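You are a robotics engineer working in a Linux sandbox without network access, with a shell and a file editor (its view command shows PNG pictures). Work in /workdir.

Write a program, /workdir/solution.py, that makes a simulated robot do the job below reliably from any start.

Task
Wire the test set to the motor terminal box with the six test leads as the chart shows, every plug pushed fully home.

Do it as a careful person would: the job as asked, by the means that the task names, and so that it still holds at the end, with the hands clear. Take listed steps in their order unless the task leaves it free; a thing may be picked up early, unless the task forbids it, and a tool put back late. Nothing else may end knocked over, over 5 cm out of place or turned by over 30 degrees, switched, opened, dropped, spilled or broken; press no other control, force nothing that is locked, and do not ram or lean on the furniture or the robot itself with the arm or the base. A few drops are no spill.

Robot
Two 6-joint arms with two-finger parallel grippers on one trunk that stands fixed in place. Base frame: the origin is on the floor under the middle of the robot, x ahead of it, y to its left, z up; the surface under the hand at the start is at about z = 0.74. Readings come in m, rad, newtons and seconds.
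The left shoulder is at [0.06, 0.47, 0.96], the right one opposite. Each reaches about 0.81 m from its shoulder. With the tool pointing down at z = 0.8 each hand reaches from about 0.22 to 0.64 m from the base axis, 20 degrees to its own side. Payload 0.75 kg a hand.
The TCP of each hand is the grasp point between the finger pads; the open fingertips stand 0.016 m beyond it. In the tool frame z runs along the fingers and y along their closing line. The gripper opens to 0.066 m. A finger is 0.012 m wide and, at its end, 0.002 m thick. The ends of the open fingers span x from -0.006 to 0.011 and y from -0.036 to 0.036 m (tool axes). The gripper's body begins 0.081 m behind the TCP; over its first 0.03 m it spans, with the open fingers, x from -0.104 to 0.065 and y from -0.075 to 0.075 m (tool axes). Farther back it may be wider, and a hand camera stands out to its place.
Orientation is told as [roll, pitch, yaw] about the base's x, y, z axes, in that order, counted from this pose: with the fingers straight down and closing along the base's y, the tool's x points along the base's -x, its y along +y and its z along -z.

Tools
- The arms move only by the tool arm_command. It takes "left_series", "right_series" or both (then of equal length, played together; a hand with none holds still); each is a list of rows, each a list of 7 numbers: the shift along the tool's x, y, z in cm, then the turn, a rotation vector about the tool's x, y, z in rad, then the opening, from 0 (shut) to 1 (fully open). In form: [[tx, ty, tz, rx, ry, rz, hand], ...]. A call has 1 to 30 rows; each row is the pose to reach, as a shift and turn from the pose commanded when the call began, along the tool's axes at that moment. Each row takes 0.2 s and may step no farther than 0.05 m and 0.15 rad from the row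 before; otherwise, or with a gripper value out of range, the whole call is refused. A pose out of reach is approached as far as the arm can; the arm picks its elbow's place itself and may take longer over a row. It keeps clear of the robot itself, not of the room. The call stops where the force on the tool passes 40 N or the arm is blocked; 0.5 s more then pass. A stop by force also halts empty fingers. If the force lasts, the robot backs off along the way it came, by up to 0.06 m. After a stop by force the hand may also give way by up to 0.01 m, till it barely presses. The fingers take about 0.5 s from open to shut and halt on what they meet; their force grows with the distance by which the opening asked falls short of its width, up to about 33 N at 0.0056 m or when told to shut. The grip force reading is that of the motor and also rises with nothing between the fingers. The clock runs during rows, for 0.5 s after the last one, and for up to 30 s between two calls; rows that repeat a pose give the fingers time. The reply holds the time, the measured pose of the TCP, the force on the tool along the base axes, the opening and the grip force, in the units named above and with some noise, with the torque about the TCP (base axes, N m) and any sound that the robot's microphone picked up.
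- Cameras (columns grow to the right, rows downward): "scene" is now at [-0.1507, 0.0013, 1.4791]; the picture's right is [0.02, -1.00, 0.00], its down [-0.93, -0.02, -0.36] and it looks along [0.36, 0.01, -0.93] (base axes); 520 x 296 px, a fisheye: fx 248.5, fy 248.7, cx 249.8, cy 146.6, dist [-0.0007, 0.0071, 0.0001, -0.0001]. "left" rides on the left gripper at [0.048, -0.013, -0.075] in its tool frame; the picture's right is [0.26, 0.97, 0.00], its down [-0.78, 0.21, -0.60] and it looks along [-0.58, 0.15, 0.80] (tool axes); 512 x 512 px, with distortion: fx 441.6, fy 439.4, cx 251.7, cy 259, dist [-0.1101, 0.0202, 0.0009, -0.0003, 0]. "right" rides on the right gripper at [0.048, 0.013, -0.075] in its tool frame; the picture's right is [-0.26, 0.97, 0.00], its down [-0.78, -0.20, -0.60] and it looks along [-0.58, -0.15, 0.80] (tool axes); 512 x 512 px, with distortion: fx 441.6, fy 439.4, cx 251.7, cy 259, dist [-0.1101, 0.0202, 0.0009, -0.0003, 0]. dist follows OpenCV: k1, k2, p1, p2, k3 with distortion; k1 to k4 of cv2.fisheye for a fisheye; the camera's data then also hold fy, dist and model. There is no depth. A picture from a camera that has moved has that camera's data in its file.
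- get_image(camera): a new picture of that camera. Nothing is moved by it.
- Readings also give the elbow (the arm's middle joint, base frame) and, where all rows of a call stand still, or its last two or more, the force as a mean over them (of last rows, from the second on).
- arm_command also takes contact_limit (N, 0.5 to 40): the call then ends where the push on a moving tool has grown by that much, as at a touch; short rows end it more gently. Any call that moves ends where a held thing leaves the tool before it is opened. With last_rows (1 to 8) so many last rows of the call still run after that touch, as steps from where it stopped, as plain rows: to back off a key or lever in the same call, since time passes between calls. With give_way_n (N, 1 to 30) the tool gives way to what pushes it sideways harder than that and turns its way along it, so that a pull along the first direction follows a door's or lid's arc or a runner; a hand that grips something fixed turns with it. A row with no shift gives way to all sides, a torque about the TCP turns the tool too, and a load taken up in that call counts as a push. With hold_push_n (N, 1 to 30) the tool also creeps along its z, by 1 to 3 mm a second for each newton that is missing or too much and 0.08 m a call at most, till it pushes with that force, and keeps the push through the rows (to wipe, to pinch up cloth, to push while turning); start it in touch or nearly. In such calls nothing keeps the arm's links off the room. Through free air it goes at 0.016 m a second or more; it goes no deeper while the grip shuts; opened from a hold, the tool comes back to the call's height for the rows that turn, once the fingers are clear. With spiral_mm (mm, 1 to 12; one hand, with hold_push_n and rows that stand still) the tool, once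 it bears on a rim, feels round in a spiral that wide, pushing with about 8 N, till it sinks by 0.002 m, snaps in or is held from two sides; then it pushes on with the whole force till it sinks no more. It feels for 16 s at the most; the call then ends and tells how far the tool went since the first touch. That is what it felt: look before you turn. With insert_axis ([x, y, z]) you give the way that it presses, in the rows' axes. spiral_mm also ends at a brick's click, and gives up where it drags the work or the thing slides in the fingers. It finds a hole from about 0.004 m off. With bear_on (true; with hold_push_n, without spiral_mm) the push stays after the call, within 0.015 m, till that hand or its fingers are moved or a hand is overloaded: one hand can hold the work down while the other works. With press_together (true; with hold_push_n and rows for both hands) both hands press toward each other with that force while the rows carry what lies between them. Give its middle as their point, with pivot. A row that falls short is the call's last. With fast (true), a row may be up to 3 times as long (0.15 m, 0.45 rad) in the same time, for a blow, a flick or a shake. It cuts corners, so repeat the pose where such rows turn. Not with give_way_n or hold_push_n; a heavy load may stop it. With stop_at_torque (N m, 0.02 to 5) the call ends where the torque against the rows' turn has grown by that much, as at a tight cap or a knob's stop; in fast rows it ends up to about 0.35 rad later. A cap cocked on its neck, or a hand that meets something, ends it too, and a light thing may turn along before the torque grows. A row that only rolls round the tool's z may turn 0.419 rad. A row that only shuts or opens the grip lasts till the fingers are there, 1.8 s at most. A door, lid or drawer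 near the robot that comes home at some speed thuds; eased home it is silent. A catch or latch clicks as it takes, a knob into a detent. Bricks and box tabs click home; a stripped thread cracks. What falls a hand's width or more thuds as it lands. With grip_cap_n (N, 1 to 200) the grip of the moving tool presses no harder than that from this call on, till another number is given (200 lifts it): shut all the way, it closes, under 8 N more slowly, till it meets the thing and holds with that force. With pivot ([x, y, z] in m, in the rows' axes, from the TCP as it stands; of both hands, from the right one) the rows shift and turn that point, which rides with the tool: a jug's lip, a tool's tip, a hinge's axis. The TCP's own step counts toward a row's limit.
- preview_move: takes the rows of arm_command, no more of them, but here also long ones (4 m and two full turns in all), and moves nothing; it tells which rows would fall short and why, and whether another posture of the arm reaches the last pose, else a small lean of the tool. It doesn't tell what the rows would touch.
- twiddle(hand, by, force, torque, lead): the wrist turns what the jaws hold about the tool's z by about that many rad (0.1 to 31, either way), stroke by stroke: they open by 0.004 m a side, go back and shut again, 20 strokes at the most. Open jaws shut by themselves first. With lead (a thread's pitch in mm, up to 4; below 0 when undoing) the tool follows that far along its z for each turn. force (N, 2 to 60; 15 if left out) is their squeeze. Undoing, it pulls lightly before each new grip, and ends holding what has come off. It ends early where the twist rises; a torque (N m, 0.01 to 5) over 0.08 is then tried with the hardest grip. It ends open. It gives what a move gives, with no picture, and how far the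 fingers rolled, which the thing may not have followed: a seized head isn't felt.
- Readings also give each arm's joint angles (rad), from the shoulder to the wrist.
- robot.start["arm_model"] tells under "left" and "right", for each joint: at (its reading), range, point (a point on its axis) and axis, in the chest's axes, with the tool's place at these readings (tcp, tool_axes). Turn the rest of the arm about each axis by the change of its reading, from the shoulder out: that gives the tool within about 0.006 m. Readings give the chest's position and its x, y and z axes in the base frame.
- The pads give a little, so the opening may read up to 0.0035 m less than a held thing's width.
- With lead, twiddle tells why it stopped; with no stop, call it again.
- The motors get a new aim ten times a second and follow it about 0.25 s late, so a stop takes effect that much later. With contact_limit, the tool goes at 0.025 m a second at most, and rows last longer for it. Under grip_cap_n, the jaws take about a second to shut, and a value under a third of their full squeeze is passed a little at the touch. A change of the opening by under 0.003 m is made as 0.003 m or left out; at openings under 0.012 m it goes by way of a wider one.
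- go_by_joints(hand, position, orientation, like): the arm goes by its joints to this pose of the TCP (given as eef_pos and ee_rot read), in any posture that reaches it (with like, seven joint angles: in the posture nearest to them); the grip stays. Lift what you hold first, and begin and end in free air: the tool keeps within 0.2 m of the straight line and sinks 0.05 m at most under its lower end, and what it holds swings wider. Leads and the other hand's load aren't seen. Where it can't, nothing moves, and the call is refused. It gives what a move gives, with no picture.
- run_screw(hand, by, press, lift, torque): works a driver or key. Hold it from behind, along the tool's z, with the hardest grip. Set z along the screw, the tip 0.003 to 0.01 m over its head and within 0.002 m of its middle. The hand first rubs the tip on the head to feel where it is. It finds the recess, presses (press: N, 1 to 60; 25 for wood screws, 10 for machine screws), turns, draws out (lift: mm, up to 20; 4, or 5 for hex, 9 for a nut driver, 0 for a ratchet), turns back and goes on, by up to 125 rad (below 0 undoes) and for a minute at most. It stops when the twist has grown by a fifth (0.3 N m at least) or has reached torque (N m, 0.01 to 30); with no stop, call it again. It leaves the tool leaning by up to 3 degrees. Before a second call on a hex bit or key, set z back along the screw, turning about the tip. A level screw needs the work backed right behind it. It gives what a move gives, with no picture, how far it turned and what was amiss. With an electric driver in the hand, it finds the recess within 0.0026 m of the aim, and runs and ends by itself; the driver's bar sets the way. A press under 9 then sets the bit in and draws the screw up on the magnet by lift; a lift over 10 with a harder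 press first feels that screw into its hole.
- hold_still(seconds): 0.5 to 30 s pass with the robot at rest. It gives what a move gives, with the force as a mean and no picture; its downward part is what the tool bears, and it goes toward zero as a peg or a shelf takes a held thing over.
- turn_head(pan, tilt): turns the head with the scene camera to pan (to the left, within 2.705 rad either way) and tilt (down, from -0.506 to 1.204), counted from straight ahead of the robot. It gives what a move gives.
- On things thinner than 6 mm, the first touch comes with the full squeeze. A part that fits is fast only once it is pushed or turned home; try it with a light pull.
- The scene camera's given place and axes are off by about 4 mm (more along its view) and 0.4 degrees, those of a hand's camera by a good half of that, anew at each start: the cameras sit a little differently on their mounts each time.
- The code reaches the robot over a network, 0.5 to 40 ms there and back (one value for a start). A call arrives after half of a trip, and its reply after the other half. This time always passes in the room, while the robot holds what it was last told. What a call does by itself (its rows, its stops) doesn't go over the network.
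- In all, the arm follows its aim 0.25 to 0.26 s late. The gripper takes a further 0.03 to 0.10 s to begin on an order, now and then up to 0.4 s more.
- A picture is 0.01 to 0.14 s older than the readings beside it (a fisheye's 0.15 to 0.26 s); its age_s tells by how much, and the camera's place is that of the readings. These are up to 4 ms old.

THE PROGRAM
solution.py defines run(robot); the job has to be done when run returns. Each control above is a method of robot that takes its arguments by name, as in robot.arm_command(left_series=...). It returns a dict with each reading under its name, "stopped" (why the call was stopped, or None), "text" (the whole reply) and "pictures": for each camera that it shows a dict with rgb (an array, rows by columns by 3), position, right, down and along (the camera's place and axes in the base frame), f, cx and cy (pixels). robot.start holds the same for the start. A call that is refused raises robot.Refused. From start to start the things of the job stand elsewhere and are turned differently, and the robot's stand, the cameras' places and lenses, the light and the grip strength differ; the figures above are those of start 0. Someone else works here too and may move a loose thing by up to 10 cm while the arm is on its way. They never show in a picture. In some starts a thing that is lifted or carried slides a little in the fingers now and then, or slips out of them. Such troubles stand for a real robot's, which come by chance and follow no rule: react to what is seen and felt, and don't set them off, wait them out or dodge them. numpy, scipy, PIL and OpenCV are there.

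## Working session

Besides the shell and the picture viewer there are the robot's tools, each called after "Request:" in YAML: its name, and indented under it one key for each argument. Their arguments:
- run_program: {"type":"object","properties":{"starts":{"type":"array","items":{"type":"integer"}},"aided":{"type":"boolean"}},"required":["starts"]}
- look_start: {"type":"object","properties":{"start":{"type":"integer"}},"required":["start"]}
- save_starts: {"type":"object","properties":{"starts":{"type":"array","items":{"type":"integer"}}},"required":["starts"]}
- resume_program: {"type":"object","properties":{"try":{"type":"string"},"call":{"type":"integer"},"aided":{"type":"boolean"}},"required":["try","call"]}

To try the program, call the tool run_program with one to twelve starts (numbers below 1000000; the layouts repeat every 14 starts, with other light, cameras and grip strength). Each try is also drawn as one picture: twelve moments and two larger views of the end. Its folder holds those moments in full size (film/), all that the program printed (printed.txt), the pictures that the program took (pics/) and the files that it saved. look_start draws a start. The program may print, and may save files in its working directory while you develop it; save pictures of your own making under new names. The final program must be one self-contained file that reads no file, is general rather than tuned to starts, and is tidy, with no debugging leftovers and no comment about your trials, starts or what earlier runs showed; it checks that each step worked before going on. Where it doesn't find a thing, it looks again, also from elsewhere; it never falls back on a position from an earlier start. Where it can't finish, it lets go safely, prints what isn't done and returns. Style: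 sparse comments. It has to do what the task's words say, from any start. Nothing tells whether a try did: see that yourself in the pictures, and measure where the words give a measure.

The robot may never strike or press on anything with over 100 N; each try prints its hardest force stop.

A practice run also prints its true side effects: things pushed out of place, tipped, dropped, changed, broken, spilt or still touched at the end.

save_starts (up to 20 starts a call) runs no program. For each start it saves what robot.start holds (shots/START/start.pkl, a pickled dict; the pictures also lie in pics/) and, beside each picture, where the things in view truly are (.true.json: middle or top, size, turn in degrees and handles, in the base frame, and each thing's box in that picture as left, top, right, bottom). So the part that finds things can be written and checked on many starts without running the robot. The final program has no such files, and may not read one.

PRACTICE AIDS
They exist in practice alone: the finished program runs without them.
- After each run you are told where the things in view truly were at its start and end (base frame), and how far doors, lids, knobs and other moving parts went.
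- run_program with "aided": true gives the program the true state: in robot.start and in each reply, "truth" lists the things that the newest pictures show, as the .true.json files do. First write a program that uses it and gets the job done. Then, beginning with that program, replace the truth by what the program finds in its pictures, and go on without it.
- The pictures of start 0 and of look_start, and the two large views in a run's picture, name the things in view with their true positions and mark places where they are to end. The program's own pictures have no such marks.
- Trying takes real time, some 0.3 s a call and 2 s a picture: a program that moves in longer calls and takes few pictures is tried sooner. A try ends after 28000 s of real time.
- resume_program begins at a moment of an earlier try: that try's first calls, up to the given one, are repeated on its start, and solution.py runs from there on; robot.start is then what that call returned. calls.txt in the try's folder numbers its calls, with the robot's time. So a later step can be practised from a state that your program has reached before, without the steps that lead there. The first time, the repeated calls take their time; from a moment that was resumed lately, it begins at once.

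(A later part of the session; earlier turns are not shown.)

```bash
cd /workdir && sed -n 1,340p src/g_job.py
```

```text
# ---------------------------------------------------------------- the job

CARRY, ALOFT = TABLE + 0.11, TABLE + 0.135
SHORT = 0.0015


class Job:
    """A socket is (panel, place), both counted from the left."""

    def __init__(self, robot):
        self.robot = robot
        self.arms = [Arm(robot, name) for name in SIDE]
        self.panels = []
        self.board = None
        self.chart = {}
        self.loose = {colour: [] for colour in COLOURS}
        self.misses = dict.fromkeys(COLOURS, 0)
        self.moves = dict.fromkeys(COLOURS, 0)
        self.wired = {}
        self.snapped = set()
        self.busy = None
        self.held = None
        self.colour = None

    # ------------------------------------------------------------ getting about

    @property
    def boxes(self):
        return [panel.pose for panel in self.panels]

    def seat(self, socket, depth=HOME):
        """The pose of a plug whose pin is this deep in a socket."""
        return self.panels[socket[0]].pose @ pose(SOCKETS[socket[1]] + (depth - PIN_END, 0, 0))

    def clearance(self, tool, opening, load=(), but=None):
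        """How far the hand keeps from the boxes, their plugs, what stands behind and the robot's beam, and its body from the bench."""
        points = apply(tool, np.vstack([HAND, finger_points(opening), *load]))
        room = [box_distance(self.boxes, points), points[:len(HAND), 2].min() - TABLE - 0.01,
                np.maximum(points[:, 0] - BEAM_FRONT, points[:, 2] - BEAM_TOP).min()]
        plugs = [apply(self.seat(socket), SPINE) for socket in self.wired if socket != but]
        return min(room + [hand_distance(tool, opening, np.vstack(plugs)) - BODY_RADIUS] if plugs else room)

    def usable(self, arm, tool, opening=NARROW, margin=0.004, elbow=0.65, but=None):
        return self.clearance(tool, opening, but=but) > margin and arm.posture(tool, elbow) is not None

    def ascent(self, arm, low, height, opening, load=()):
        """Two stops from a pose up to this height, as far along the fingers as there is room."""
        full = max(0, height - low[2, 3]) / max(0.6, -low[2, 2])
        least, ways = min(0.01, self.clearance(low, opening, load) - 0.002), []
        for along, back in ((full, 0), (0.04, 0), (0, 0), (0.02, 0.04), (0, 0.06)):
            first = backed(low, min(along, full))
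            top = lifted(first, height, min(back, full))
            steps = (blend(A, B, share) for A, B in ((low, first), (first, top)) for share in (0.25, 0.5, 0.75, 1))
            fault = 2 * any(self.clearance(T, opening, load) < least for T in steps) + any(arm.posture(T, 0.45) is None for T in (first, top))
            ways.append((fault, [first, top]))
            if not fault:
                break
        return min(ways, key=lambda way: way[0])[1]

    def rise(self, arm):
        if arm.tool[2, 3] < ALOFT - 0.015:
            arm.move(*self.ascent(arm, arm.tool, ALOFT, arm.opening), step=0.025, rest=0, learn=False)

    def travel(self, arm, goal, opening=None):
        """Go up, across over the cables and down to a pose."""
        if self.busy not in (None, arm):
            self.park(self.busy)
        self.busy = arm
        if opening and opening > arm.opening + 0.01:
            self.rise(arm)
        arm.expect(goal)
        floor, load, step = (ALOFT, (), 0.04) if self.held is None else (CARRY, [apply(self.held, PIN[-16::4])], 0.025)
        start, width = arm.tool, opening or arm.opening
        least = min(0.01, *(self.clearance(T, width, load) - 0.003 for T in (start, goal)))
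        up, down = (self.ascent(arm, T, floor, width, load) for T in (start, goal))
        for more, back in ((0, 0), (0, 0.03), (0.03, 0.05), (0.06, 0), (0.06, 0.08), (0.12, 0.03), (0.12, 0.12)):
            stops = [*up, *(lifted(way[1], floor + more, back) for way in (up, down)), *down[::-1], goal]
            stops = [T for T, last in zip(stops, [start] + stops) if not np.allclose(T, last)] or [goal]
            path = arm.route(stops, 0.02)
            if path and min(self.clearance(arm.forward(q)[0], width, load) for q in path) >= least:
                return arm.move(*stops, grip=opening and min(1.0, opening / JAW), step=step)
        raise Setback(f"no clear way to {goal[:3, 3].round(2)}")

    def park(self, arm):
        goal = pose((0.25, 0.40 * arm.side, 1.05), tool_axes(rad(20)))
        if arm.tool[2, 3] < ALOFT + 0.05:
            self.busy = arm
            self.travel(arm, shifted(goal, (0.03, -0.08 * arm.side, -0.07)), JAW)
        arm.move(goal, grip=1)
        if self.busy is arm:
            self.busy = None

    def look(self, arm, first=None, doubt=0.02):
        """A hand picture; where a panel shows, it also tells where the hand truly is."""
        view = arm.look()
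        ahead = apply(view.pose, (0, 0, 0.15))
        view.anchor = None
        tries = [(first, doubt)] if first and doubt < 0.02 else []
        tries += [(panel, 0.02 if arm.offsets else 0.06) for panel in sorted(self.panels, key=lambda p: (p is not first, np.linalg.norm(p.pose[:3, 3] - ahead)))]
        for panel, doubt in tries:
            T = panel.track(view, doubt)
            if T is not None:
                arm.correct(view, panel.pose @ inv(T))
                view.anchor = panel
                break
        return view

    # ------------------------------------------------------------ the boxes and the chart

    def find_boxes(self):
        for arm in self.arms:
            self.park(arm)
        for pan, tilt in ((0, 0.75), (0.15, 0.6), (-0.15, 0.9)):
            self.robot.turn_head(pan=pan, tilt=tilt)
            scene = View(self.robot.get_image(camera="scene")["pictures"]["scene"])
            boxes, self.board = spot_boxes(scene), spot_chart(scene)
            if boxes and self.board is not None:
                self.panels = [Panel(T) for T in boxes]
                return
        raise Setback("the two boxes and the chart were not found")

    def learn_panels(self):
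        sightings = []
        for arm, panel in zip(self.arms, self.panels):
            views, yaw = [], yaw_of(panel.pose)
            for distance, lean, aside in ((0.40, 20, 0), (0.45, 15, 0), (0.45, 15, 0.025), (0.45, 15, -0.025), (0.5, 5, 0)):
                target = apply(panel.pose, (0, aside, 0.005))
                arm.move(arm.aimed_at(target, distance, rad(lean), yaw - rad(10) * arm.side, (-0.015, 0, 0.016)))
                views.append(arm.look())
                if panel.learn(views[-1]):
                    break
            else:
                raise Setback("a socket panel could not be made out")
            for distance, lean, aside, swing in ((0.27, 20, -0.09, -15), (0.22, 25, 0.06, -20)):
                target = apply(panel.pose, (0, aside * arm.side, 0))
                arm.move(arm.aimed_at(target, distance, rad(lean), yaw + rad(swing) * arm.side))
                views.append(arm.look())
            mount, quality = fit_mount(views, arm.mount, arm.opening)
            dbg("mount", arm.name, quality, gap(arm.mount, mount) * 1e3)
            if quality > 0.6:
                for view in views:
                    view.pose = view.pose @ inv(arm.mount) @ mount
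                    hide_fingers(view, mount, arm.opening)
                arm.mount = mount
            sightings += views[-3:]
            self.park(arm)
        self.place_panels(sightings)

    def place_panels(self, views):
        """Put the panels where the hand cameras' places and their pictures agree best."""
        rough = np.array([[*p.pose[:2, 3], yaw_of(p.pose)] for p in self.panels])
        seen = [(view, [(k, T) for k, T in enumerate(p.track(view, 0.06) for p in self.panels) if T is not None]) for view in views]
        placed = lambda x: [flat(px, py, TABLE + SOCKET_HEIGHT, yaw) for px, py, yaw in x.reshape(2, 3)]

        def residuals(x):
            poses, parts = placed(x), [((x.reshape(2, 3) - rough) / (0.015, 0.01, 0.03)).ravel()]
            for view, found in seen:
                cameras = [poses[k] @ inv(T) for k, T in found]
                parts += [gap(view.pose, camera)[[0, 1, 5]] / (0.005, 0.005, 0.08) for camera in cameras]
                if len(cameras) == 2:
                    parts.append(gap(*cameras)[[0, 1, 5]] / (0.003, 0.003, 0.012))
            return np.concatenate(parts)

        x = least_squares(residuals, rough.ravel(), loss="soft_l1", x_scale=0.01).x
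        dbg("panels", rough.ravel(), x, [[k for k, _ in found] for _, found in seen], residuals(x))
        for panel, T in zip(self.panels, placed(x)):
            panel.pose = T

    def read_chart(self):
        """Match the chart's labels with those over the sockets."""
        shapes, seen = [label_shapes(panel) for panel in self.panels], {}
        arm = self.arms[int(self.board[1, 3] < 0)]
        for distance, aside, lean in ((0.62, -0.02, 42), (0.55, -0.1, 42), (0.55, 0.09, 42), (0.5, -0.13, 30), (0.5, 0.12, 30)):
            target = apply(self.board, (0, aside, 0))
            self.travel(arm, arm.aimed_at(target, distance, rad(lean), yaw_of(self.board) - rad(15) * arm.side, (-0.022, 0, 0.016)))
            rows = read_rows(self.look(arm), self.board, shapes)
            if rows:
                colours = tuple(rows[0])
                seen[colours] = np.maximum(seen.get(colours, 0), rows[1])
                self.chart = match_sockets(colours, seen[colours])
                dbg("== chart", self.chart)
                if self.chart:
                    return
        raise Setback("the chart could not be read")

    # ------------------------------------------------------------ finding plugs

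    def inspect(self, spot, distance, swing=0.0, panel=None):
        """Look down on a place of the bench."""
        target = np.array([*spot[:2], LYING])
        near = self.arms[int(target[1] < (0 if self.busy is None else -0.05 * self.busy.side))]
        for arm, lean, more in itertools.product([near] + self.arms, (0, 10, -10, 20, 30), (0, 0.03, 0.06, 0.1)):
            tool = arm.aimed_at(target, distance + more, rad(lean), swing - rad(15) * arm.side, (0.004, 0, 0.016))
            if tool[2, 3] > ALOFT - 0.01 and self.usable(arm, tool, JAW, 0.015, 0.55):
                self.travel(arm, tool, JAW)
                return self.look(arm, panel)
        raise Setback(f"no view of {target.round(2)}")

    def open_sockets(self, colour):
        return [socket for socket in self.chart[colour] if socket not in self.wired]

    def plugs(self, colour):
        """The loose plugs of a lead as last seen, the left one first."""
        return sorted((T for _, T in self.loose[colour]), key=lambda T: -T[1, 3])

    def note_plugs(self, view, spot, size, colour):
        """Tells whether all loose plugs of this lead are known now."""
        seated = [view.pixels(self.seat(socket)[:3, 3]) for socket in self.chart[colour] if socket in self.wired]
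        fresh = [plug for plug in find_plugs(view, self.boxes, spot, size, colour)
                 if all(np.linalg.norm(view.pixels(plug[1][:3, 3]) - uv) > 20 for uv in seated)]
        same = lambda one, other: np.linalg.norm(one[1][:2, 3] - other[1][:2, 3]) < 0.03
        older = [old for old in self.loose[colour] if not any(same(old, new) and new[0] > old[0] for new in fresh)]
        fresh = [new for new in fresh if not any(same(old, new) for old in older)]
        wanted = len(self.open_sockets(colour))
        self.loose[colour] = sorted(fresh + older, key=lambda plug: -plug[0])[:wanted]
        dbg("plugs", colour, [((T[:2, 3] * 1e3).round().tolist(), round(np.degrees(yaw_of(T))), round(q, 2)) for q, T in self.loose[colour]])
        return len(self.loose[colour]) == wanted

    def sweep(self):
        for y in np.arange(0.525, -0.6, -0.15):
            with contextlib.suppress(Setback):
                view = self.inspect((0.44, y), 0.33)
                for colour in COLOURS:
                    self.note_plugs(view, (0.44, y), 0.4, colour)

    def locate(self, colour):
        """Fresh poses of the loose plugs of this lead, sought where they were and then ever farther off."""
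        guesses, self.loose[colour] = [T[:2, 3] for T in self.plugs(colour)], []
        spots = [np.mean([other for other in guesses if np.linalg.norm(other - guess) < 0.1], 0) for guess in guesses]
        spots = [spot for k, spot in enumerate(spots) if k == 0 or not np.allclose(spot, spots[0])]
        grid = [np.array([x, y]) for k, x in enumerate((0.32, 0.42, 0.52)) for y in np.arange(-0.55 + 0.07 * (k % 2), 0.6, 0.14)]
        ends = spots + [self.seat(socket)[:2, 3] for socket in self.chart[colour] if socket in self.wired]
        grid.sort(key=lambda spot: min([np.linalg.norm(spot - end) for end in ends], default=0))
        looks = [(spot, distance, swing) for distance, swing in ((0.24, 0), (0.31, 0.45), (0.27, -0.45)) for spot in spots]
        for k, (spot, distance, swing) in enumerate(looks + [(spot, 0.3, 0) for spot in grid]):
            if self.loose[colour] and k >= len(looks) + 8:
                break
            if k < len(looks) and any(np.linalg.norm(T[:2, 3] - spot) < 0.02 for T in self.plugs(colour)):
                continue
            with contextlib.suppress(Setback):
                if self.note_plugs(self.inspect(spot, distance, swing * np.sign(spot[1])), spot, 0.36, colour):
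                    break
        if not self.loose[colour]:
            raise Impasse(f"a {colour} plug was not found")
        return self.plugs(colour)

    # ------------------------------------------------------------ choosing what to do

    def socket_roll(self, arm, socket, grip, strict=True):
        """The least roll about the pin with which this arm serves a socket, or None."""
        choices = [(0, 0.9), (8, 0.9), (16, 0.9), (16, 0.7), (22, 0.7)] + ([] if strict else [(22, 0.5), (30, 0.5), (-10, 0.5)])
        for roll, elbow in choices:
            rolled = nudge([0, 0, 0, -rad(roll) * arm.side, 0, 0]) @ grip
            if all(self.usable(arm, self.seat(socket, depth) @ rolled, 0.013, 0.001, elbow, socket) for depth in (0.018, -0.035)):
                return -rad(roll) * arm.side
        return None

    def can_take(self, arm, plug, grip, spare=0.0):
        tool = level(plug) @ grip
        return self.usable(arm, tool, elbow=0.62 + spare) and self.usable(arm, backed(tool, 0.04), elbow=0.5)

    def grips(self, colour, leans):
        """Leans and places along the body to take a plug by; after a miss, others come first."""
        misses = self.misses[colour]
        places = np.roll([0, -0.007, 0.003], -(misses // 2))
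        return [(rad(lean), along) for along in places for lean in np.roll(leans, -2 * misses)]

    def servers(self, colour, socket):
        """Arms and grips that serve a socket; first those that still do if the plug tilts a little."""
        ways = []
        for lean, along in self.grips(colour, (30, 24, 18, 35, 13)):
            for arm in sorted(self.arms, key=lambda arm: -arm.side * self.seat(socket)[1, 3]):
                if self.socket_roll(arm, socket, grip_on_bench(lean, along)) is not None:
                    tight = any(self.socket_roll(arm, socket, grip_on_bench(lean + tilt, along), False) is None for tilt in (0.08, -0.08))
                    ways.append((tight, arm, grip_on_bench(lean, along)))
        return [way[1:] for way in sorted(ways, key=lambda way: way[0])]

    def takers(self, colour, plug):
        """A few arms and grips that lift this plug at all: by its body or, where that keeps failing, by its tail."""
        leans = (22, 30, 10, 36, 0)
        body = self.grips(colour, leans)
        tail = [(rad(lean), along) for along in np.roll([-0.025, -0.038, -0.05], -(self.misses[colour] // 4)) for lean in leans]
        for places in (tail, body) if self.stuck(colour) else (body, tail):
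            grips = (grip_on_bench(lean, along, backwards, rad(roll))
                     for roll in (0, 15, -15, 28, -28) for backwards in (False, True) for lean, along in places)
            ways = ((arm, grip) for grip in grips for arm in sorted(self.arms, key=lambda arm: -arm.side * plug[1, 3]) if self.can_take(arm, plug, grip))
            ways = list(itertools.islice(ways, 8))
            if ways:
                return ways
        raise Impasse(f"the {colour} plug is out of reach")

    def stuck(self, colour):
        return self.misses[colour] % 4 == 3

    def lead_paths(self, coming=None):
        return [slung(*map(self.seat, self.chart[colour])) for colour in COLOURS if colour == coming or not self.open_sockets(colour)]

    def other_end(self, colour, plug):
        ends = [self.seat(socket) for socket in self.chart[colour] if socket in self.wired] or self.plugs(colour)
        return next((T for T in ends if T is not plug), None)

    def lay_elsewhere(self, colour, plug, goal, servers=(), coming=None):
        """Lay a plug on a free place near the goal, best one from which a server can take it."""
        takers, other, paths = self.takers(colour, plug), self.other_end(colour, plug), self.lead_paths(coming)
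        clutter = clutter_map(self.inspect(goal, 0.3), self.boxes, goal, 0.4)
        footprint, places = block((-0.035, 0.035), (-0.02, 0.02), (0, 0)), []
        for x, y, yaw in itertools.product(np.arange(0.33, 0.46, 0.02), goal[1] + np.arange(-0.12, 0.121, 0.015), rad([0, -20, 20, -40, 40, -60, 60, -90, 90])):
            T = flat(x, y, LYING, yaw)
            cost = 3 * clutter(apply(T, footprint)).mean() + 3 * abs(x - goal[0]) + 4 * abs(y - goal[1]) + 0.3 * yaw ** 2
            cost += sum(cover(T, path) for path in paths) + (np.linalg.norm(T[:2, 3] - plug[:2, 3]) < 0.025)
            if other is not None:
                cost += 12 * max(0, cable_needed(T, other) - CABLE + 0.02) + 0.2 * hairpin(T, other)
                cost += 10 * max(0, 0.04 - (y - other[1, 3]) * np.sign(plug[1, 3] - other[1, 3])) * (len(self.loose[colour]) > 1)
            places.append((cost, T))
        best = (np.inf, None)
        for cost, T in sorted(places, key=lambda place: place[0]):
            if cost > best[0]:
                break
            way = next((way for way in takers if self.can_take(way[0], T, way[1])), None)
            if way:
                rests = [T, T @ flat(0.012, 0.012, 0, 0.35), T @ flat(0.012, -0.012, 0, -0.35)] if servers else []
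                cost += sum(0.25 for rest in rests if not any(self.can_take(arm, rest, grip) for arm, grip in servers[:4]))
                best = min(best, (cost, (*way, T)), key=lambda choice: choice[0])
        if best[1] is None:
            raise Setback(f"no place to lay the {colour} plug")
        arm, grip, place = best[1]
        dbg("== lay", colour, arm.name, plug[:2, 3], round(np.degrees(yaw_of(plug))), "to", place[:2, 3], round(np.degrees(yaw_of(place))), best[0])
        self.pick(arm, colour, plug, grip)
        self.put_down(arm, place, grip)
        self.misses[colour] = 0

    def covered(self, colour):
        """The loose plugs of other leads that this lead would lie over."""
        path = slung(*map(self.seat, self.chart[colour]))
        return [(other, T) for other in COLOURS if other != colour for T in self.plugs(other) if cover(T, path) > 0]

    def make_way(self, colour):
        """Move aside what this lead would cover."""
        for other in [other for other, _ in self.covered(colour)]:
            try:
```

```bash
cd /workdir && sed -n 340,650p src/g_job.py
```

```text
            try:
                self.locate(other)
                for plug in [T for name, T in self.covered(colour) if name == other][:1]:
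                    self.lay_elsewhere(other, plug, (plug[0, 3] - 0.05, plug[1, 3]), coming=colour)
            except Setback as setback:
                self.recover(other, setback)

    def advance(self, colour):
        """Bring one plug of this lead a step further. Its left end stays the left one, so that the cable gets no coil."""
        plugs, sockets = self.locate(colour), self.open_sockets(colour)
        across = [self.seat(socket)[1, 3] for socket in sockets]
        if len(plugs) == 2:
            faults = [max(0, side * (other[1, 3] - y) + 0.025) + max(0, cable_needed(self.seat(socket), other) - CABLE)
                      + 0.03 * (cover(other, slung(*map(self.seat, sockets))[len(SPINE) * k:][:len(SPINE)]) > 0)
                      for k, (side, other, socket, y) in enumerate(zip((1, -1), plugs[::-1], sockets, across))]
            ready = [k for k in np.argsort(faults) if faults[k] < 0.015 + 0.02 * self.moves[colour] ** 2]
            pairs = [(plugs[k], sockets[k]) for k in ready]
            leader = int(plugs[0][1, 3] + plugs[1][1, 3] > sum(across))
        else:
            pairs = [(plugs[0], min(sockets, key=lambda socket: abs(self.seat(socket)[1, 3] - plugs[0][1, 3])))]
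        for plug, socket in pairs:
            for arm, grip in self.servers(colour, socket):
                if not self.stuck(colour) and self.can_take(arm, plug, grip):
                    dbg("== direct", colour, arm.name, plug[:2, 3], round(np.degrees(yaw_of(plug))), socket)
                    self.pick(arm, colour, plug, grip)
                    return self.plug_in(arm, socket)
        plug, socket = pairs[0] if pairs else (plugs[leader], sockets[leader])
        y = np.clip(self.seat(socket)[1, 3], -0.02, 0.02)
        if not pairs:
            side, other = 1 - 2 * leader, plugs[1 - leader][1, 3]
            y = np.clip(side * max(side * y, side * across[1 - leader] + 0.05), other - 0.3, other + 0.3)
        for other in plugs:
            beside_box = other is not plug and other[0, 3] > 0.5
            if beside_box and not self.misses[colour] and cable_needed(flat(0.35, y, LYING, 0), other) > CABLE - 0.02:
                return self.lay_elsewhere(colour, other, (0.4, other[1, 3]))
        self.lay_elsewhere(colour, plug, (0.35, y), self.servers(colour, socket))
        self.moves[colour] += 1

    # ------------------------------------------------------------ taking and laying down

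    def line_up(self, arm, colour, plug, grip):
        """Bring the fingers close over a lying plug, following it if it has moved; tells the pose to take it in."""
        self.travel(arm, backed(level(plug) @ grip, 0.04), NARROW)
        for look in range(5):
            seen = refit_lying(self.look(arm), self.boxes, colour, plug, 0.65 if look else 0.5)
            if seen is None and not look and not self.misses[colour]:
                raise Setback(f"the {colour} plug is not where it was")
            moved, plug = (0, plug) if seen is None else (np.linalg.norm(seen[:2, 3] - plug[:2, 3]), seen)
            dbg("hover", plug[:3, 3] * 1e3, np.degrees(yaw_of(plug)), moved)
            tool = level(plug) @ grip
            off = (inv(tool) @ arm.tool)[:3, 3]
            if self.clearance(tool, NARROW) < 0 or moved > 0.01 and not self.can_take(arm, plug, grip, -0.1):
                raise Setback(f"the {colour} plug cannot be taken that way")
            if np.linalg.norm(off[:2]) < 0.003 and off[2] > -0.026:
                break
            if moved > 0.025:
                self.travel(arm, backed(tool, 0.04))
            else:
                arm.move(backed(tool, 0.018 if moved < 0.01 else 0.04), step=0.015)
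        return tool

    def pick(self, arm, colour, plug, grip):
        """After a miss the fingers come down a little aside, to get past a cable that lies close."""
        aside, by_tail = (0, 0.0035, -0.0035, 0)[self.misses[colour] % 4], apply(grip, PAD)[0] < -BODY_HALF
        tool = self.line_up(arm, colour, plug, pose((0, aside, 0)) @ grip)
        for sink in (0.002, 0.0055, 0.009):
            height = arm.tool[2, 3]
            arm.move(shifted(tool, (0, 0, -sink)), step=0.008, learn=False)
            dbg("landed", gap(tool, arm.tool)[:3] * 1e3)
            if arm.tool[2, 3] > min(height - 0.0015, tool[2, 3] - sink + 0.003):
                break
        if arm.tool[2, 3] > tool[2, 3] + 0.007:
            raise Setback(f"the fingers did not get down beside the {colour} plug")
        arm.creep(arm.tool, learn=False)
        arm.set_grip(0, 3)
        if not (0.001 if by_tail else 0.009) < arm.opening < 0.0142:
            arm.set_grip(NARROW)
            raise Setback(f"the fingers did not close on the {colour} plug alone")
        self.colour, self.held = colour, inv(upright(grip))
        self.loose[colour] = [known for known in self.loose[colour] if known[1] is not plug]
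        arm.move(backed(tool, 0.015), self.ascent(arm, tool, tool[2, 3] + 0.045, arm.opening)[1], step=0.012)
        if not by_tail:
            self.watch(arm, fresh=True)

    def watch(self, arm, panel=None, doubt=0.02, fresh=False):
        """See how the plug sits in the fingers; tells the picture."""
        view = self.look(arm, panel, doubt)
        held = fit_held(view, arm.mount, arm.opening, self.colour, self.held, fresh) if arm.opening > 0.008 else None
        if held is None:
            raise Setback(f"the {self.colour} plug is no longer seen in the fingers")
        self.held = held
        return view

    def put_down(self, arm, place, grip):
        axes = (place @ grip)[:3, :3]
        tool = pose(place[:3, 3] - axes @ self.held[:3, 3], axes)
        self.travel(arm, shifted(tool, (0, 0, 0.025)))
        self.look(arm)
        tips = np.vstack([finger_corners(side, arm.opening)[:4] for side in (1, -1)])
        sink = apply(tool, np.vstack([tips, apply(self.held, BODY)]))[:, 2].min() - TABLE
        arm.move(shifted(tool, (0, 0, -sink - 0.001)), step=0.008, learn=False)
        self.let_go(arm)
        arm.move(*self.ascent(arm, arm.tool, TABLE + 0.065, 0.05), grip=0.05 / JAW, step=0.012, rest=0, learn=False)

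    def let_go(self, arm):
        self.loose[self.colour].insert(0, (1.0, level(arm.tool @ self.held)))
        self.held = None
        arm.set_grip(NARROW)

    def recover(self, colour, setback):
        """After a setback: lay down what is held and get the hand up."""
        dbg("!! setback", setback)
        self.misses[colour] += 1
        arm = self.busy
        if self.held is not None and arm.opening > 0.004:
            with contextlib.suppress(Setback):
                here = arm.tool @ self.held
                if box_distance(self.boxes, apply(here, PIN)) < 0.03 and here[2, 3] > LYING + 0.02:
                    arm.move(shifted(arm.tool, -0.03 * here[:3, 0]), step=0.012)
                grip = upright(inv(self.held))
                places = (flat(x, here[1, 3], LYING, yaw) for x in (0.35, 0.39, 0.43) for yaw in (0, yaw_of(here)))
                place = next((T for T in places if self.can_take(arm, T, grip, -0.1)), None)
                if place is not None:
                    self.put_down(arm, place, grip)
        if self.held is not None:
            self.let_go(arm)
        if arm is not None:
            with contextlib.suppress(Setback):
                self.rise(arm)

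    # ------------------------------------------------------------ plugging in

    def lined_up(self, arm, socket, depth):
        """The tool pose that has the held plug's pin this deep in a socket."""
        grip = upright(inv(self.held))
        roll = self.socket_roll(arm, socket, grip, False)
        if roll is None:
            raise Setback(f"the {self.colour} plug sits askew in the fingers")
        return self.seat(socket, depth) @ nudge([0, 0, 0, roll, 0, 0]) @ grip

    def pin_tip(self, arm, socket, doubt=0.004):
        """Where the held pin's tip is, counted from the mouth of a socket; None if the panel is not made out."""
        panel = self.panels[socket[0]]
        view = self.watch(arm, panel, doubt)
        tip = apply(inv(self.seat(socket, PIN_END)) @ view.pose @ inv(arm.mount) @ self.held, (PIN_END, 0, 0))
        dbg("tip", tip * 1e3, arm.force, view.anchor is panel)
        return tip if view.anchor is panel else None

    def enter(self, arm, socket, aside):
        """Steer the pin into its socket by sight, and the last bit by feel; tells whether it is in."""
        def step(place, push=(0, 0, 0), learn=True):
            arm.creep(pose(apply(mouth, place) - axes @ apply(self.held, (PIN_END, 0, 0)), axes), mouth[:3, :3] @ push, learn)
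            return self.pin_tip(arm, socket)

        arm.move(self.lined_up(arm, socket, -0.026), step=0.012)
        at = self.pin_tip(arm, socket, 0.01)
        mouth, axes = self.seat(socket, PIN_END), self.lined_up(arm, socket, 0)[:3, :3]
        for depth in (-0.018, -0.011, -0.005, -0.001):
            at = None if at is None else step(aside + (depth, 0, 0))
        for tries in range(8):
            if at is None or at[0] > 0.0035 or np.linalg.norm((aside - at)[1:]) > 0.005:
                break
            miss = (aside - at) * (0, 1, 1)
            beyond = miss * min(1, 0.0004 * tries / (np.linalg.norm(miss) + 1e-6))
            at = step(aside + beyond + (at[0] + 0.002, 0, 0), 800 * beyond + (1.5 + 0.4 * tries, 0, 0), False)
        return at is not None and at[0] > 0.0035 and np.linalg.norm(at[1:]) < 0.0025

    def plug_in(self, arm, socket):
        self.travel(arm, shifted(self.lined_up(arm, socket, -0.045), (0, 0, 0.012)))
        for rise in (0.03, 0.06, None):
            if self.pin_tip(arm, socket, 0.02) is not None:
                break
            if rise is None:
                raise Setback("the panel is hidden")
            arm.move(shifted(self.lined_up(arm, socket, -0.045 - rise), (0, 0, rise)), step=0.02)
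        for aside in 0.0013 * np.array([(0, 0, 0), (0, 0, 1), (0, 0, -1), (0, 1, 0), (0, -1, 0)]):
            if self.enter(arm, socket, aside):
                self.misses[self.colour] = 0
                return self.seat_fully(arm, socket)
        raise Setback(f"the {self.colour} plug did not find its socket")

    def push_home(self, arm, socket):
        """Push straight, ever harder, till the plug snaps in."""
        seat, arm.snapped = self.seat(socket, 0), False
        for force in (7, 13, 18, 22, 25, 28, 31, 34):
            depth = (inv(seat) @ arm.tool @ self.held)[0, 3]
            if arm.snapped or depth > HOME + 0.003:
                break
            stopped = arm.creep(shifted(arm.tool, seat[:3, 0] * np.clip(HOME - depth, 0, 0.003)), seat[:3, 0] * force, learn=False)
            self.look(arm, self.panels[socket[0]], 0.004)
            dbg("push", force, (inv(seat) @ arm.tool @ self.held)[0, 3] * 1e3, arm.force)
            if stopped:
                break
        arm.creep(arm.tool, learn=False)
        if arm.snapped:
            self.snapped.add(socket)

    def is_home(self, socket, depth):
        return socket in self.snapped and depth is not None and depth > HOME - SHORT

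    def seat_fully(self, arm, socket):
        """Push the held plug home and let go. One that sticks is taken afresh, which frees it of side loads."""
        for left in range(1 if socket in self.snapped else 3, -1, -1):
            self.push_home(arm, socket)
            arm.set_grip(NARROW)
            self.held, self.wired[socket] = None, self.colour
            depth = seated_depth(self.look(arm, self.panels[socket[0]]), self.colour, self.seat(socket))
            dbg("== seated", self.colour, socket, socket in self.snapped, depth)
            if depth is None or self.is_home(socket, depth) or not left:
                break
            self.take_seated(arm, socket, depth)
        arm.move(backed(arm.tool, 0.05), step=0.015, rest=0, learn=False)
        if depth is None:
            self.verify(socket)

    def take_seated(self, arm, socket, depth):
        arm.set_grip(0, 3)
        if not 0.009 < arm.opening < 0.0155:
            arm.set_grip(NARROW)
            raise Setback(f"the fingers did not close on the seated {self.wired[socket]} plug")
        self.colour, self.held = self.wired.pop(socket), inv(arm.tool) @ self.seat(socket, depth)

    def depth_from_above(self, socket):
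        """The deepest that a socket's plug is seen to sit, or None if it isn't seen."""
        panel, depths = self.panels[socket[0]], []
        for swing in (0, 0.4, -0.4):
            view = self.inspect(apply(self.seat(socket), (0.005, 0, 0)), 0.24, swing, panel)
            depth = seated_depth(view, self.wired[socket], self.seat(socket)) if view.anchor is panel else None
            depths += [] if depth is None else [depth]
            if depths and depths[0] > HOME - SHORT / 2:
                break
        dbg("== check", self.wired[socket], socket, np.array(depths) * 1e3)
        return np.median(depths) if depths else None

    def verify(self, socket):
        """Tells whether this socket's plug is home. If not, it is pushed in again, or noted as loose."""
        colour, panel, depth = self.wired[socket], self.panels[socket[0]], self.depth_from_above(socket)
        if self.is_home(socket, depth):
            return True
        for arm, grip in self.servers(colour, socket)[:1]:
            grip = nudge([0, 0, 0, self.socket_roll(arm, socket, grip), 0, 0]) @ grip
            self.travel(arm, backed(self.seat(socket) @ grip, 0.03), NARROW)
            closer = seated_depth(self.look(arm, panel), colour, self.seat(socket))
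            if depth is None and closer is None:
                del self.wired[socket]
                self.snapped.discard(socket)
                self.loose[colour].insert(0, (1.0, level(self.seat(socket, -0.02))))
                raise Setback(f"the {colour} plug is not in its socket")
            if depth is None and self.is_home(socket, closer):
                return True
            depth = depth if closer is None else min(closer, HOME)
            for distance in (0.015, 0):
                arm.move(backed(self.seat(socket, depth) @ grip, distance), step=0.008)
                self.look(arm, panel)
            self.take_seated(arm, socket, depth)
            self.seat_fully(arm, socket)
        return False

    # ------------------------------------------------------------ the whole

    def hindrance(self, colour):
        """Leads that lie in the middle, and that will cover few others, come first."""
        middle = np.mean([box[1, 3] for box in self.boxes]) / 2
        return 0.04 * len(self.covered(colour)) + abs(np.mean([T[1, 3] for T in self.plugs(colour)] or [1]) - middle)

    def connect(self, colour):
        self.make_way(colour)
        for _ in range(10):
            if self.open_sockets(colour):
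                try:
                    self.advance(colour)
                except Setback as setback:
                    self.recover(colour, setback)
                    if isinstance(setback, Impasse):
                        break

    def wire(self):
        """Tells the sockets whose plug was seen to be home at the end."""
        self.find_boxes()
        self.learn_panels()
        self.read_chart()
        self.sweep()
        for _ in range(4):
            waiting = [colour for colour in COLOURS if self.open_sockets(colour)]
            while waiting:
                waiting.sort(key=self.hindrance)
                self.connect(waiting.pop(0))
            home = []
            for socket, colour in sorted(self.wired.items()):
                try:
                    home += [socket] * self.verify(socket)
                except Setback as setback:
                    self.recover(colour, setback)
            dbg("== home", len(home))
            if len(home) == 2 * len(COLOURS):
                break
        return home


def run(robot):
    job = Job(robot)
    try:
        home = job.wire()
        for colour, sockets in job.chart.items():
            if not set(sockets) <= set(home):
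                print(f"Not done: the {colour} lead is not fully home at both ends.")
    except Setback as setback:
        print(f"Not done: {setback}.")
    for arm in job.arms:
        with contextlib.suppress(Setback):
            job.park(arm)
```

```bash
cd /workdir && cat src/b_fit.py src/f_room.py
```

```text
# ---------------------------------------------------------------- fitting models to pictures

def solve_pose(view, T, points, found, normals, prior, spread, about, noise=1.0):
    """Robustly move T (thing in the camera frame) till its points lie on the lines found.

    spread tells how far T may stray from the prior, along and around the axes of the frame `about`.
    """
    def residuals(M):
        stray = gap(np.eye(4), inv(about) @ M @ inv(prior) @ about)
        return ((view.lens(apply(M, points)) - found) * normals).sum(1) / noise, stray / spread

    T, prior, about = (tidy(M) for M in (T, prior, about))
    moves = [about @ nudge(step) @ inv(about) for step in np.eye(6) * 1e-5]
    for width in (8, 4, 2, 1, 1, 1):
        miss, stray = residuals(T)
        r = np.r_[miss, stray]
        J = np.array([np.concatenate(residuals(M @ T)) - r for M in moves]).T / 1e-5
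        weight = np.r_[1 / (1 + (miss / width) ** 2), np.ones(6)]
        T = about @ nudge(-np.linalg.solve(J.T * weight @ J, J.T * weight @ r)) @ inv(about) @ T
    return T, np.abs(residuals(T)[0]) * noise


def outline(view, T, corners, spacing=3.0):
    """Points along the silhouette of a convex solid, with their outward normals in the picture."""
    uv = view.lens(apply(T, corners))
    ring = cv2.convexHull(uv.astype(np.float32), returnPoints=False).ravel()
    ring = np.r_[ring, ring[0]]
    steps = np.diff(uv[ring], axis=0)
    run = np.r_[0, np.cumsum(np.linalg.norm(steps, axis=1) + 1e-9)]
    at = np.arange(spacing / 2, run[-1], spacing)
    points = np.stack([np.interp(at, run, corners[ring, k]) for k in range(3)], 1)
    side = steps[np.searchsorted(run, at) - 1]
    normals = np.c_[side[:, 1], -side[:, 0]] / np.linalg.norm(side, axis=1, keepdims=True)
    normals *= np.sign(((view.lens(apply(T, points)) - uv.mean(0)) * normals).sum(1, keepdims=True))
    return points, normals


def find_edges(free, image, uv, normals, reach, polarity=0):
    """The strongest edge within reach along each normal: its place and strength (0 where hidden).

    polarity 1 asks for an edge that gets darker outward, -1 for brighter, 0 for any change of colour.
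    """
    step = max(0.5, reach / 16)
    offsets = np.arange(-reach - 2 * step, reach + 2.1 * step, step)
    line = uv[:, None] + normals[:, None] * offsets[None, :, None]
    along = normals[:, None, ::-1] * [1, -1]
    profile = sum(sample(image, line + k * along) for k in (-1, 0, 1)) / 3
    slope = ndi.gaussian_filter1d(profile, max(1.0, 0.8 / step), axis=1, order=1) / step
    slope = np.maximum(-polarity * slope, 0) if polarity else np.sqrt((slope ** 2).mean(2))
    seen = sample(free, line) > 0.99
    rated = slope * np.exp(-0.5 * (offsets / reach) ** 2) * seen
    crest = (slope[:, 1:-1] >= slope[:, :-2]) & (slope[:, 1:-1] >= slope[:, 2:])
    k = (rated[:, 1:-1] * crest).argmax(1) + 1
    i = np.arange(len(k))
    shift = offsets[k] + step * peak_offset(slope[i, k - 1], slope[i, k], slope[i, k + 1])
    usable = crest[i, k - 1] & seen[i, k - 1] & seen[i, k + 1] & seen[:, len(offsets) // 2]
    return uv + normals * shift[:, None], slope[i, k] * usable


def finger_corners(side, opening, back=-0.045):
    """The wedge of one finger in the tool frame."""
    points = []
    for z in np.linspace(0.0165, back, 5):
        up = 0.0165 - z
        for x in (0.0069 + 0.195 * up, -0.0036 - 0.39 * up):
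            points += [(x, side * (opening / 2 + out), z) for out in (0.115 * up, 0.0012 + 0.46 * up)]
    return np.array(points)


def not_hidden(view, T, solids, margin=3):
    """A mask of what these convex solids, at pose T in the camera frame, leave to be seen."""
    mask = np.zeros(view.free.shape, np.uint8)
    for corners in solids:
        cv2.fillConvexPoly(mask, cv2.convexHull(view.lens(apply(T, corners)).round().astype(np.int32)), 1)
    return 1 - cv2.dilate(mask, np.ones((2 * margin + 1,) * 2, np.uint8)).astype(np.float32)


def hide_fingers(view, mount, opening, margin=3, sides=(1, -1)):
    root = np.array([(0.0145, 0.006, -0.03), (0.0145, 0.045, -0.03), (-0.01, 0.045, -0.03), (0.02, 0.008, -0.05), (-0.02, 0.04, -0.05)])
    solids = [finger_corners(side, opening) for side in sides] + [(root + (0, opening / 2, 0)) * (1, side, 1) for side in sides]
    view.free = not_hidden(view, inv(mount), solids, margin)


def fit_mount(views, mount, opening):
    """Where the camera really sits on its hand, from the fingertips in these pictures."""
    view, prior = views[0], inv(mount)
    image = np.mean([np.log(v.rgb.mean(2) + 20) for v in views], 0) * 100
    T = prior
    for reach in (22, 10, 4, 2):
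        parts = [outline(view, T, finger_corners(side, opening), 2.0) for side in (1, -1)]
        points, normals = (np.vstack(x) for x in zip(*parts))
        found, strength = find_edges(np.ones_like(view.free), image, view.lens(apply(T, points)), normals, reach, -1)
        keep = (points[:, 2] > -0.004) & (strength > 2)
        T, miss = solve_pose(view, T, points[keep], found[keep], normals[keep], prior, np.r_[[0.003] * 3, [2e-4] * 3], np.eye(4))
    return inv(T), np.mean(miss < 1.5) if keep.sum() > 60 else 0


# ---------------------------------------------------------------- clearances and grips

def block(*spans):
    return np.array(list(itertools.product(*(np.linspace(a, b, int(abs(b - a) / 0.018) + 2) for a, b in spans))))


PALM = np.array([[(-0.018, 0.018), (-0.07, 0.07), (-0.09, -0.066)],
                 [(-0.104, -0.05), (-0.025, 0.025), (-0.125, -0.083)],
                 [(0.036, 0.065), (-0.03, 0.03), (-0.095, -0.062)],
                 [(-0.03, 0.03), (-0.04, 0.04), (-0.22, -0.1)]])
HAND = np.vstack([block(*spans) for spans in PALM])
SPINE = np.c_[np.linspace(BOOT_END, BODY_HALF, 6), np.zeros((6, 2))]
CABLE = 0.39
PAD = np.array([0.0017, 0, 0.012])
NARROW = 0.024
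BEAM_FRONT, BEAM_TOP = 0.192, 0.842


@functools.lru_cache(64)
def finger_points(opening):
    return np.vstack([finger_corners(side, opening, -0.03) for side in (1, -1)]
                     + [block((-0.024, 0.03), (side * opening / 2, side * (opening / 2 + 0.024)), (-0.04, -0.064)) for side in (1, -1)])


def box_distance(boxes, points):
    least = np.inf
    for box in boxes:
        inside = apply(inv(box), points) - (BOX_DEPTH / 2, 0, BOX_HEIGHT / 2 - SOCKET_HEIGHT)
        beyond = np.abs(inside) - (BOX_DEPTH / 2, BOX_HALF, BOX_HEIGHT / 2)
        distance = np.linalg.norm(beyond.clip(0), axis=1) + beyond.max(1).clip(max=0)
        least = min(least, distance.min(), BOX_DEPTH / 2 + 0.05 - inside[:, 0].max())
    return least


def hand_distance(tool, opening, points):
    local = apply(inv(tool), points)
    x, y, up = local[:, 0], np.abs(local[:, 1]), 0.0165 - local[:, 2]
    fingers = np.max([x - 0.0069 - 0.195 * up, 0.93 * (-x - 0.0036 - 0.39 * up), 0.91 * (y - opening / 2 - 0.0012 - 0.46 * up), -up, up - 0.085], 0)
    return min(fingers.min(), (np.abs(local[:, None] - PALM.mean(2)) - np.ptp(PALM, axis=2) / 2).max(2).min())


def grip_on_bench(lean, along=0.0, backwards=False, roll=0.0):
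    """The tool in the frame of a lying plug, with the lower fingertip on the bench."""
    R = tool_axes(lean, np.pi * backwards, roll)
    tips = np.vstack([finger_corners(side, NARROW)[:4] for side in (1, -1)])
    height = -(tips @ R.T)[:, 2].min() - BODY_RADIUS
    pad = R @ PAD
    return pose((along - pad[0], -pad[1] + (height + pad[2]) * R[1, 2] / R[2, 2], height), R)


def level(T):
    return flat(*T[:3, 3], yaw_of(T))


def upright(grip):
    """A tool pose in a plug's frame, rolled about the pin till the fingers close level."""
    return tidy(nudge([0, 0, 0, -np.arctan2(grip[2, 1], grip[1, 1]), 0, 0]) @ grip)


def backed(tool, distance):
    return tool @ pose((0, 0, -distance))


def lifted(tool, height, back=0.0):
    """At least this high, and so much nearer to the robot."""
    return shifted(tool, (-back, 0, max(0, height - tool[2, 3])))


def cable_needed(plug, other):
    ends = [apply(T, [(BOOT_END, 0, 0), (BOOT_END - 0.025, 0, 0)]) for T in (plug, other)]
    return 0.05 + np.linalg.norm(ends[0][1] - ends[1][1])


def hairpin(plug, other):
    """How sharply the cable has to turn round behind this plug, from 0 to 4."""
    way = apply(inv(plug), apply(other, SPINE[0])) - SPINE[0]
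    return (1 + way[0] / np.linalg.norm(way)) ** 2 * np.clip((cable_needed(plug, other) - 0.2) / 0.15, 0, 1)


def slung(first, second):
    """Points along a lead that is plugged in at these two places."""
    ends = [apply(T, SPINE[0]) for T in (first, second)]
    half, angle = (ends[1] - ends[0]) / 2, np.linspace(0, np.pi, 40)[:, None]
    depth = np.sqrt(max(2 * (CABLE / np.pi) ** 2 - half @ half, 0))
    return np.vstack([apply(first, SPINE), apply(second, SPINE), ends[0] + half * (1 - np.cos(angle)) - first[:3, 0] * depth * np.sin(angle)])


def cover(plug, lead):
    """Above 0 where a plugged-in lead would be in the way of taking this plug."""
    room = np.where(np.arange(len(lead)) < 2 * len(SPINE), 0.042, 0.022)
    return max(0, (1 - np.linalg.norm(lead[:, :2] - plug[:2, 3], axis=1) / room).max())


def clutter_map(view, boxes, centre, size):
    """A function that tells how much lies on the bench around given places (1 where unseen)."""
    image, valid, grid = bench_map(view, boxes, centre, size)
    levels = (image * 60 + 128).clip(0, 255).astype(np.uint8)
    odd = np.abs(levels.astype(np.float32) - cv2.medianBlur(levels, 31)).max(2) / 60
    clutter = blur(np.where(valid, ((odd - 0.1) / 0.15).clip(0, 1), 0.3).astype(np.float32), 2)
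    return lambda points: sample(clutter - 0.3, (points[:, 1::-1] - grid[0, 0, 1::-1]) / 0.001) + 0.3
```

```bash
cd /workdir && grep -h "mount" runs/014_start*/log.txt | cut -c1-150; ls runs/014_start12 | head; cat dev/t31.py; cat dev/t32.py
```

```text
[10] mount left 0.8973 [-2.2  0.7  1.8 -0.  -0.   0. ]
[20] mount right 1 [-1.2  1.2  0.3 -0.  -0.   0.1]
[10] mount left 0.9853 [-1.9  0.4  3.6  0.1  0.  -0.2]
[18] mount right 1 [-3.1 -0.7  4.9 -0.1  0.   0.2]
[16] mount left 0.7735 [-2.  -3.2  7.4 -0.1 -0.   0.2]
[28] mount right 0.9542 [-3.4 -2.7  0.9  0.1 -0.  -0.1]
[10] mount left 0.9867 [ 1.5 -1.3 -5.8  0.   0.  -0.1]
[20] mount right 0.9297 [-1.3  0.9  1.2  0.1 -0.  -0.1]
[10] mount left 1 [ 0.3  1.7 -2.   0.1 -0.  -0.1]
[18] mount right 0.9336 [-1.6  2.3 -0.6 -0.  -0.   0. ]
[10] mount left 1 [-1.8  0.8  1.6  0.1 -0.  -0.2]
[20] mount right 1 [-2.4 -2.1  0.3 -0.1 -0.   0.2]
[10] mount left 0.9198 [-1.3 -2.3  1.9  0.1  0.  -0.2]
[18] mount right 0.9305 [-1.9 -0.6  1.5  0.1 -0.  -0.1]
[10] mount left 0.9811 [-2.9  1.   0.5  0.  -0.  -0.1]
[20] mount right 0.9261 [-2.4  0.5  1.2  0.1 -0.  -0.1]
[10] mount left 1 [-2.4 -1.2  1.3  0.   0.  -0.1]
[18] mount right 0.8045 [-3.3  0.7  2.5 -0.1  0.   0.3]
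[10] mount left 0.9035 [-3.2 -0.9  0.9 -0.  -0.   0. ]
[18] mount right 1 [-5.2 -1.6  3.9 -0.1 -0.   0.2]
[10] mount left 0.9883 [-1.9  2.2 -0.2  0.1  0.  -0.2]
[18] mount right 1 [-3.8  1.2  4.9 -0.  -0.   0.1]
[16] mount left 0.9961 [-0.6 -1.6  1.6  0.1 -0.  -0.2]
[24] mount right 1 [ 2.1  0.  -2.3 -0.  -0.   0.1]
calls.txt
ev.pkl
film
film.png
log.txt
pics
printed.txt
solution.py
exec(open('/workdir/dev/runlib.py').read())
import re,time,sys
from multiprocessing import Pool
CH={"red": [(0, 0), (1, 1)], "yellow": [(0, 1), (1, 0)], "blue": [(0, 2), (1, 3)], "green": [(0, 3), (1, 2)], "white": [(0, 4), (1, 5)], "black": [(0, 5), (1, 4)]}
def seqs(R):
    out=[];fresh=False
    for e in R.ev:
        if e['kind']=='fit' and e['what']=='lying': fresh=True
        if e['kind']=='fit' and e['what']=='held':
            if fresh: out.append([])
            fresh=False; out[-1].append(e)
    return out
def one(a):
    name,cols=a; R=Run(name); log=open(R.dir+'/log.txt').read(); res=[]
    x=np.array(re.search(r'panels \[[^\]]*\] \[([^\]]*)\]',log).group(1).split(),float).reshape(2,3); P=[flat(a,b,TABLE+SOCKET_HEIGHT,c) for a,b,c in x]
    holes=np.vstack([apply(p,SOCKETS) for p in P]); snaps=[int(n) for n in re.findall(r'\[(\d+)\].*heard: snap',log)]
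    for S in seqs(R):
        if S[0]['colour'] not in cols or S[0]['n']>1250: continue
        H=None; rec=[]; t=time.time()
        for k,e in enumerate(S[:14]):
            v=R.view(e['n'])
            if k==0: H=v.mount@e['prior']
            _LOG.clear(); N=fit_held(v,v.mount,v.opening,e['colour'],H,k==0)
            if N is not None: H=N
            tool=v.pose@inv(v.mount); tips=[apply(tool@X,(PIN_END,0,0)) for X in (H,v.mount@e['T'])]; hole=holes[np.linalg.norm(holes-tips[1],axis=1).argmin()]
            rec.append((e['n'],H,v.mount@e['T'],N is None,tips[0]-hole,tips[1]-hole,_LOG[-1]))
        res.append((name,S[0]['colour'],rec,len(S)<=14 and any(0<n-S[-1]['n']<18 for n in snaps),(time.time()-t)/len(rec)))
    return res
if __name__=='__main__':
    names=[os.path.basename(d)+'/' for d in sorted(glob.glob('runs/01[24]_start*'))]; names=[n[:-1] for n in names]
    cols=sys.argv[1].split(',')
    with Pool(2) as p: r=sum(p.map(one,[(n,cols) for n in names]),[])
    pickle.dump(r,open('/tmp/held.pkl','wb'))
    tip=lambda H:apply(H,(PIN_END,0,0))*1e3
    for j,nm in((1,'new'),(2,'old')):
        sp=np.array([np.linalg.norm(np.ptp([tip(q[j]) for q in x[2]],axis=0)) for x in r if len(x[2])>3])
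        lat=np.array([x[2][-1][3+j][1:]*1e3 for x in r if x[3]])
        print(nm,'n',len(sp),'spread',np.percentile(sp,[50,75,90,100]).round(1),'| in hole n',len(lat),'mean',lat.mean(0).round(2),'abs',np.percentile(np.linalg.norm(lat,axis=1),[50,90,100]).round(1),'|y|',np.percentile([abs(q[j][1,3])*1e3 for x in r for q in x[2]],[50,90,99,100]).round(1))
    print('none',sum(q[3] for x in r for q in x[2]),'time',np.mean([x[4] for x in r]).round(2))
    for x in r:
        sp=np.linalg.norm(np.ptp([tip(q[1]) for q in x[2]],axis=0)); d=max(np.linalg.norm(tip(q[1])-tip(q[2])) for q in x[2])
        if sp>2.5 or d>3 or any(q[3] for q in x[2]): print(x[0][1:],x[1][:3],x[2][0][0],x[2][-1][0],'ok' if x[3] else '--','sp %.1f d %.1f'%(sp,d),'none',sum(q[3] for q in x[2]),(x[2][-1][4]*1e3).round(1))
exec(open('/workdir/dev/runlib.py').read())
import sys
r=pickle.load(open('/tmp/held.pkl','rb')); out=[]; RS={}
for a in sys.argv[2:]:
    s,n=a.split(':'); name=('0'+s.replace('_','_start')); R=RS.setdefault(name,Run(name))
    q=min((q for x in r if x[0]==name for q in x[2]),key=lambda q:abs(q[0]-int(n))); v=R.view(q[0]); sc=1.5
    im=cv2.resize(v.rgb,None,fx=sc,fy=sc,interpolation=cv2.INTER_CUBIC); T=inv(v.mount)@q[1]
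    if sys.argv[1]=='1': draw(v,T,im,(0,200,0),sc)
    x,y=(v.lens(apply(T,(-0.004,0,0)))*sc).astype(int); h=135
    im=np.ascontiguousarray(np.pad(im,((h,h),(h,h),(0,0)))[y:y+2*h,x+25:x+2*h-25][::-1,::-1].clip(0,255).astype(np.uint8)); cv2.putText(im,f'{s}:{q[0]}',(3,16),0,0.55,(255,0,255),2); out.append(im)
save(tile(out,6))
```

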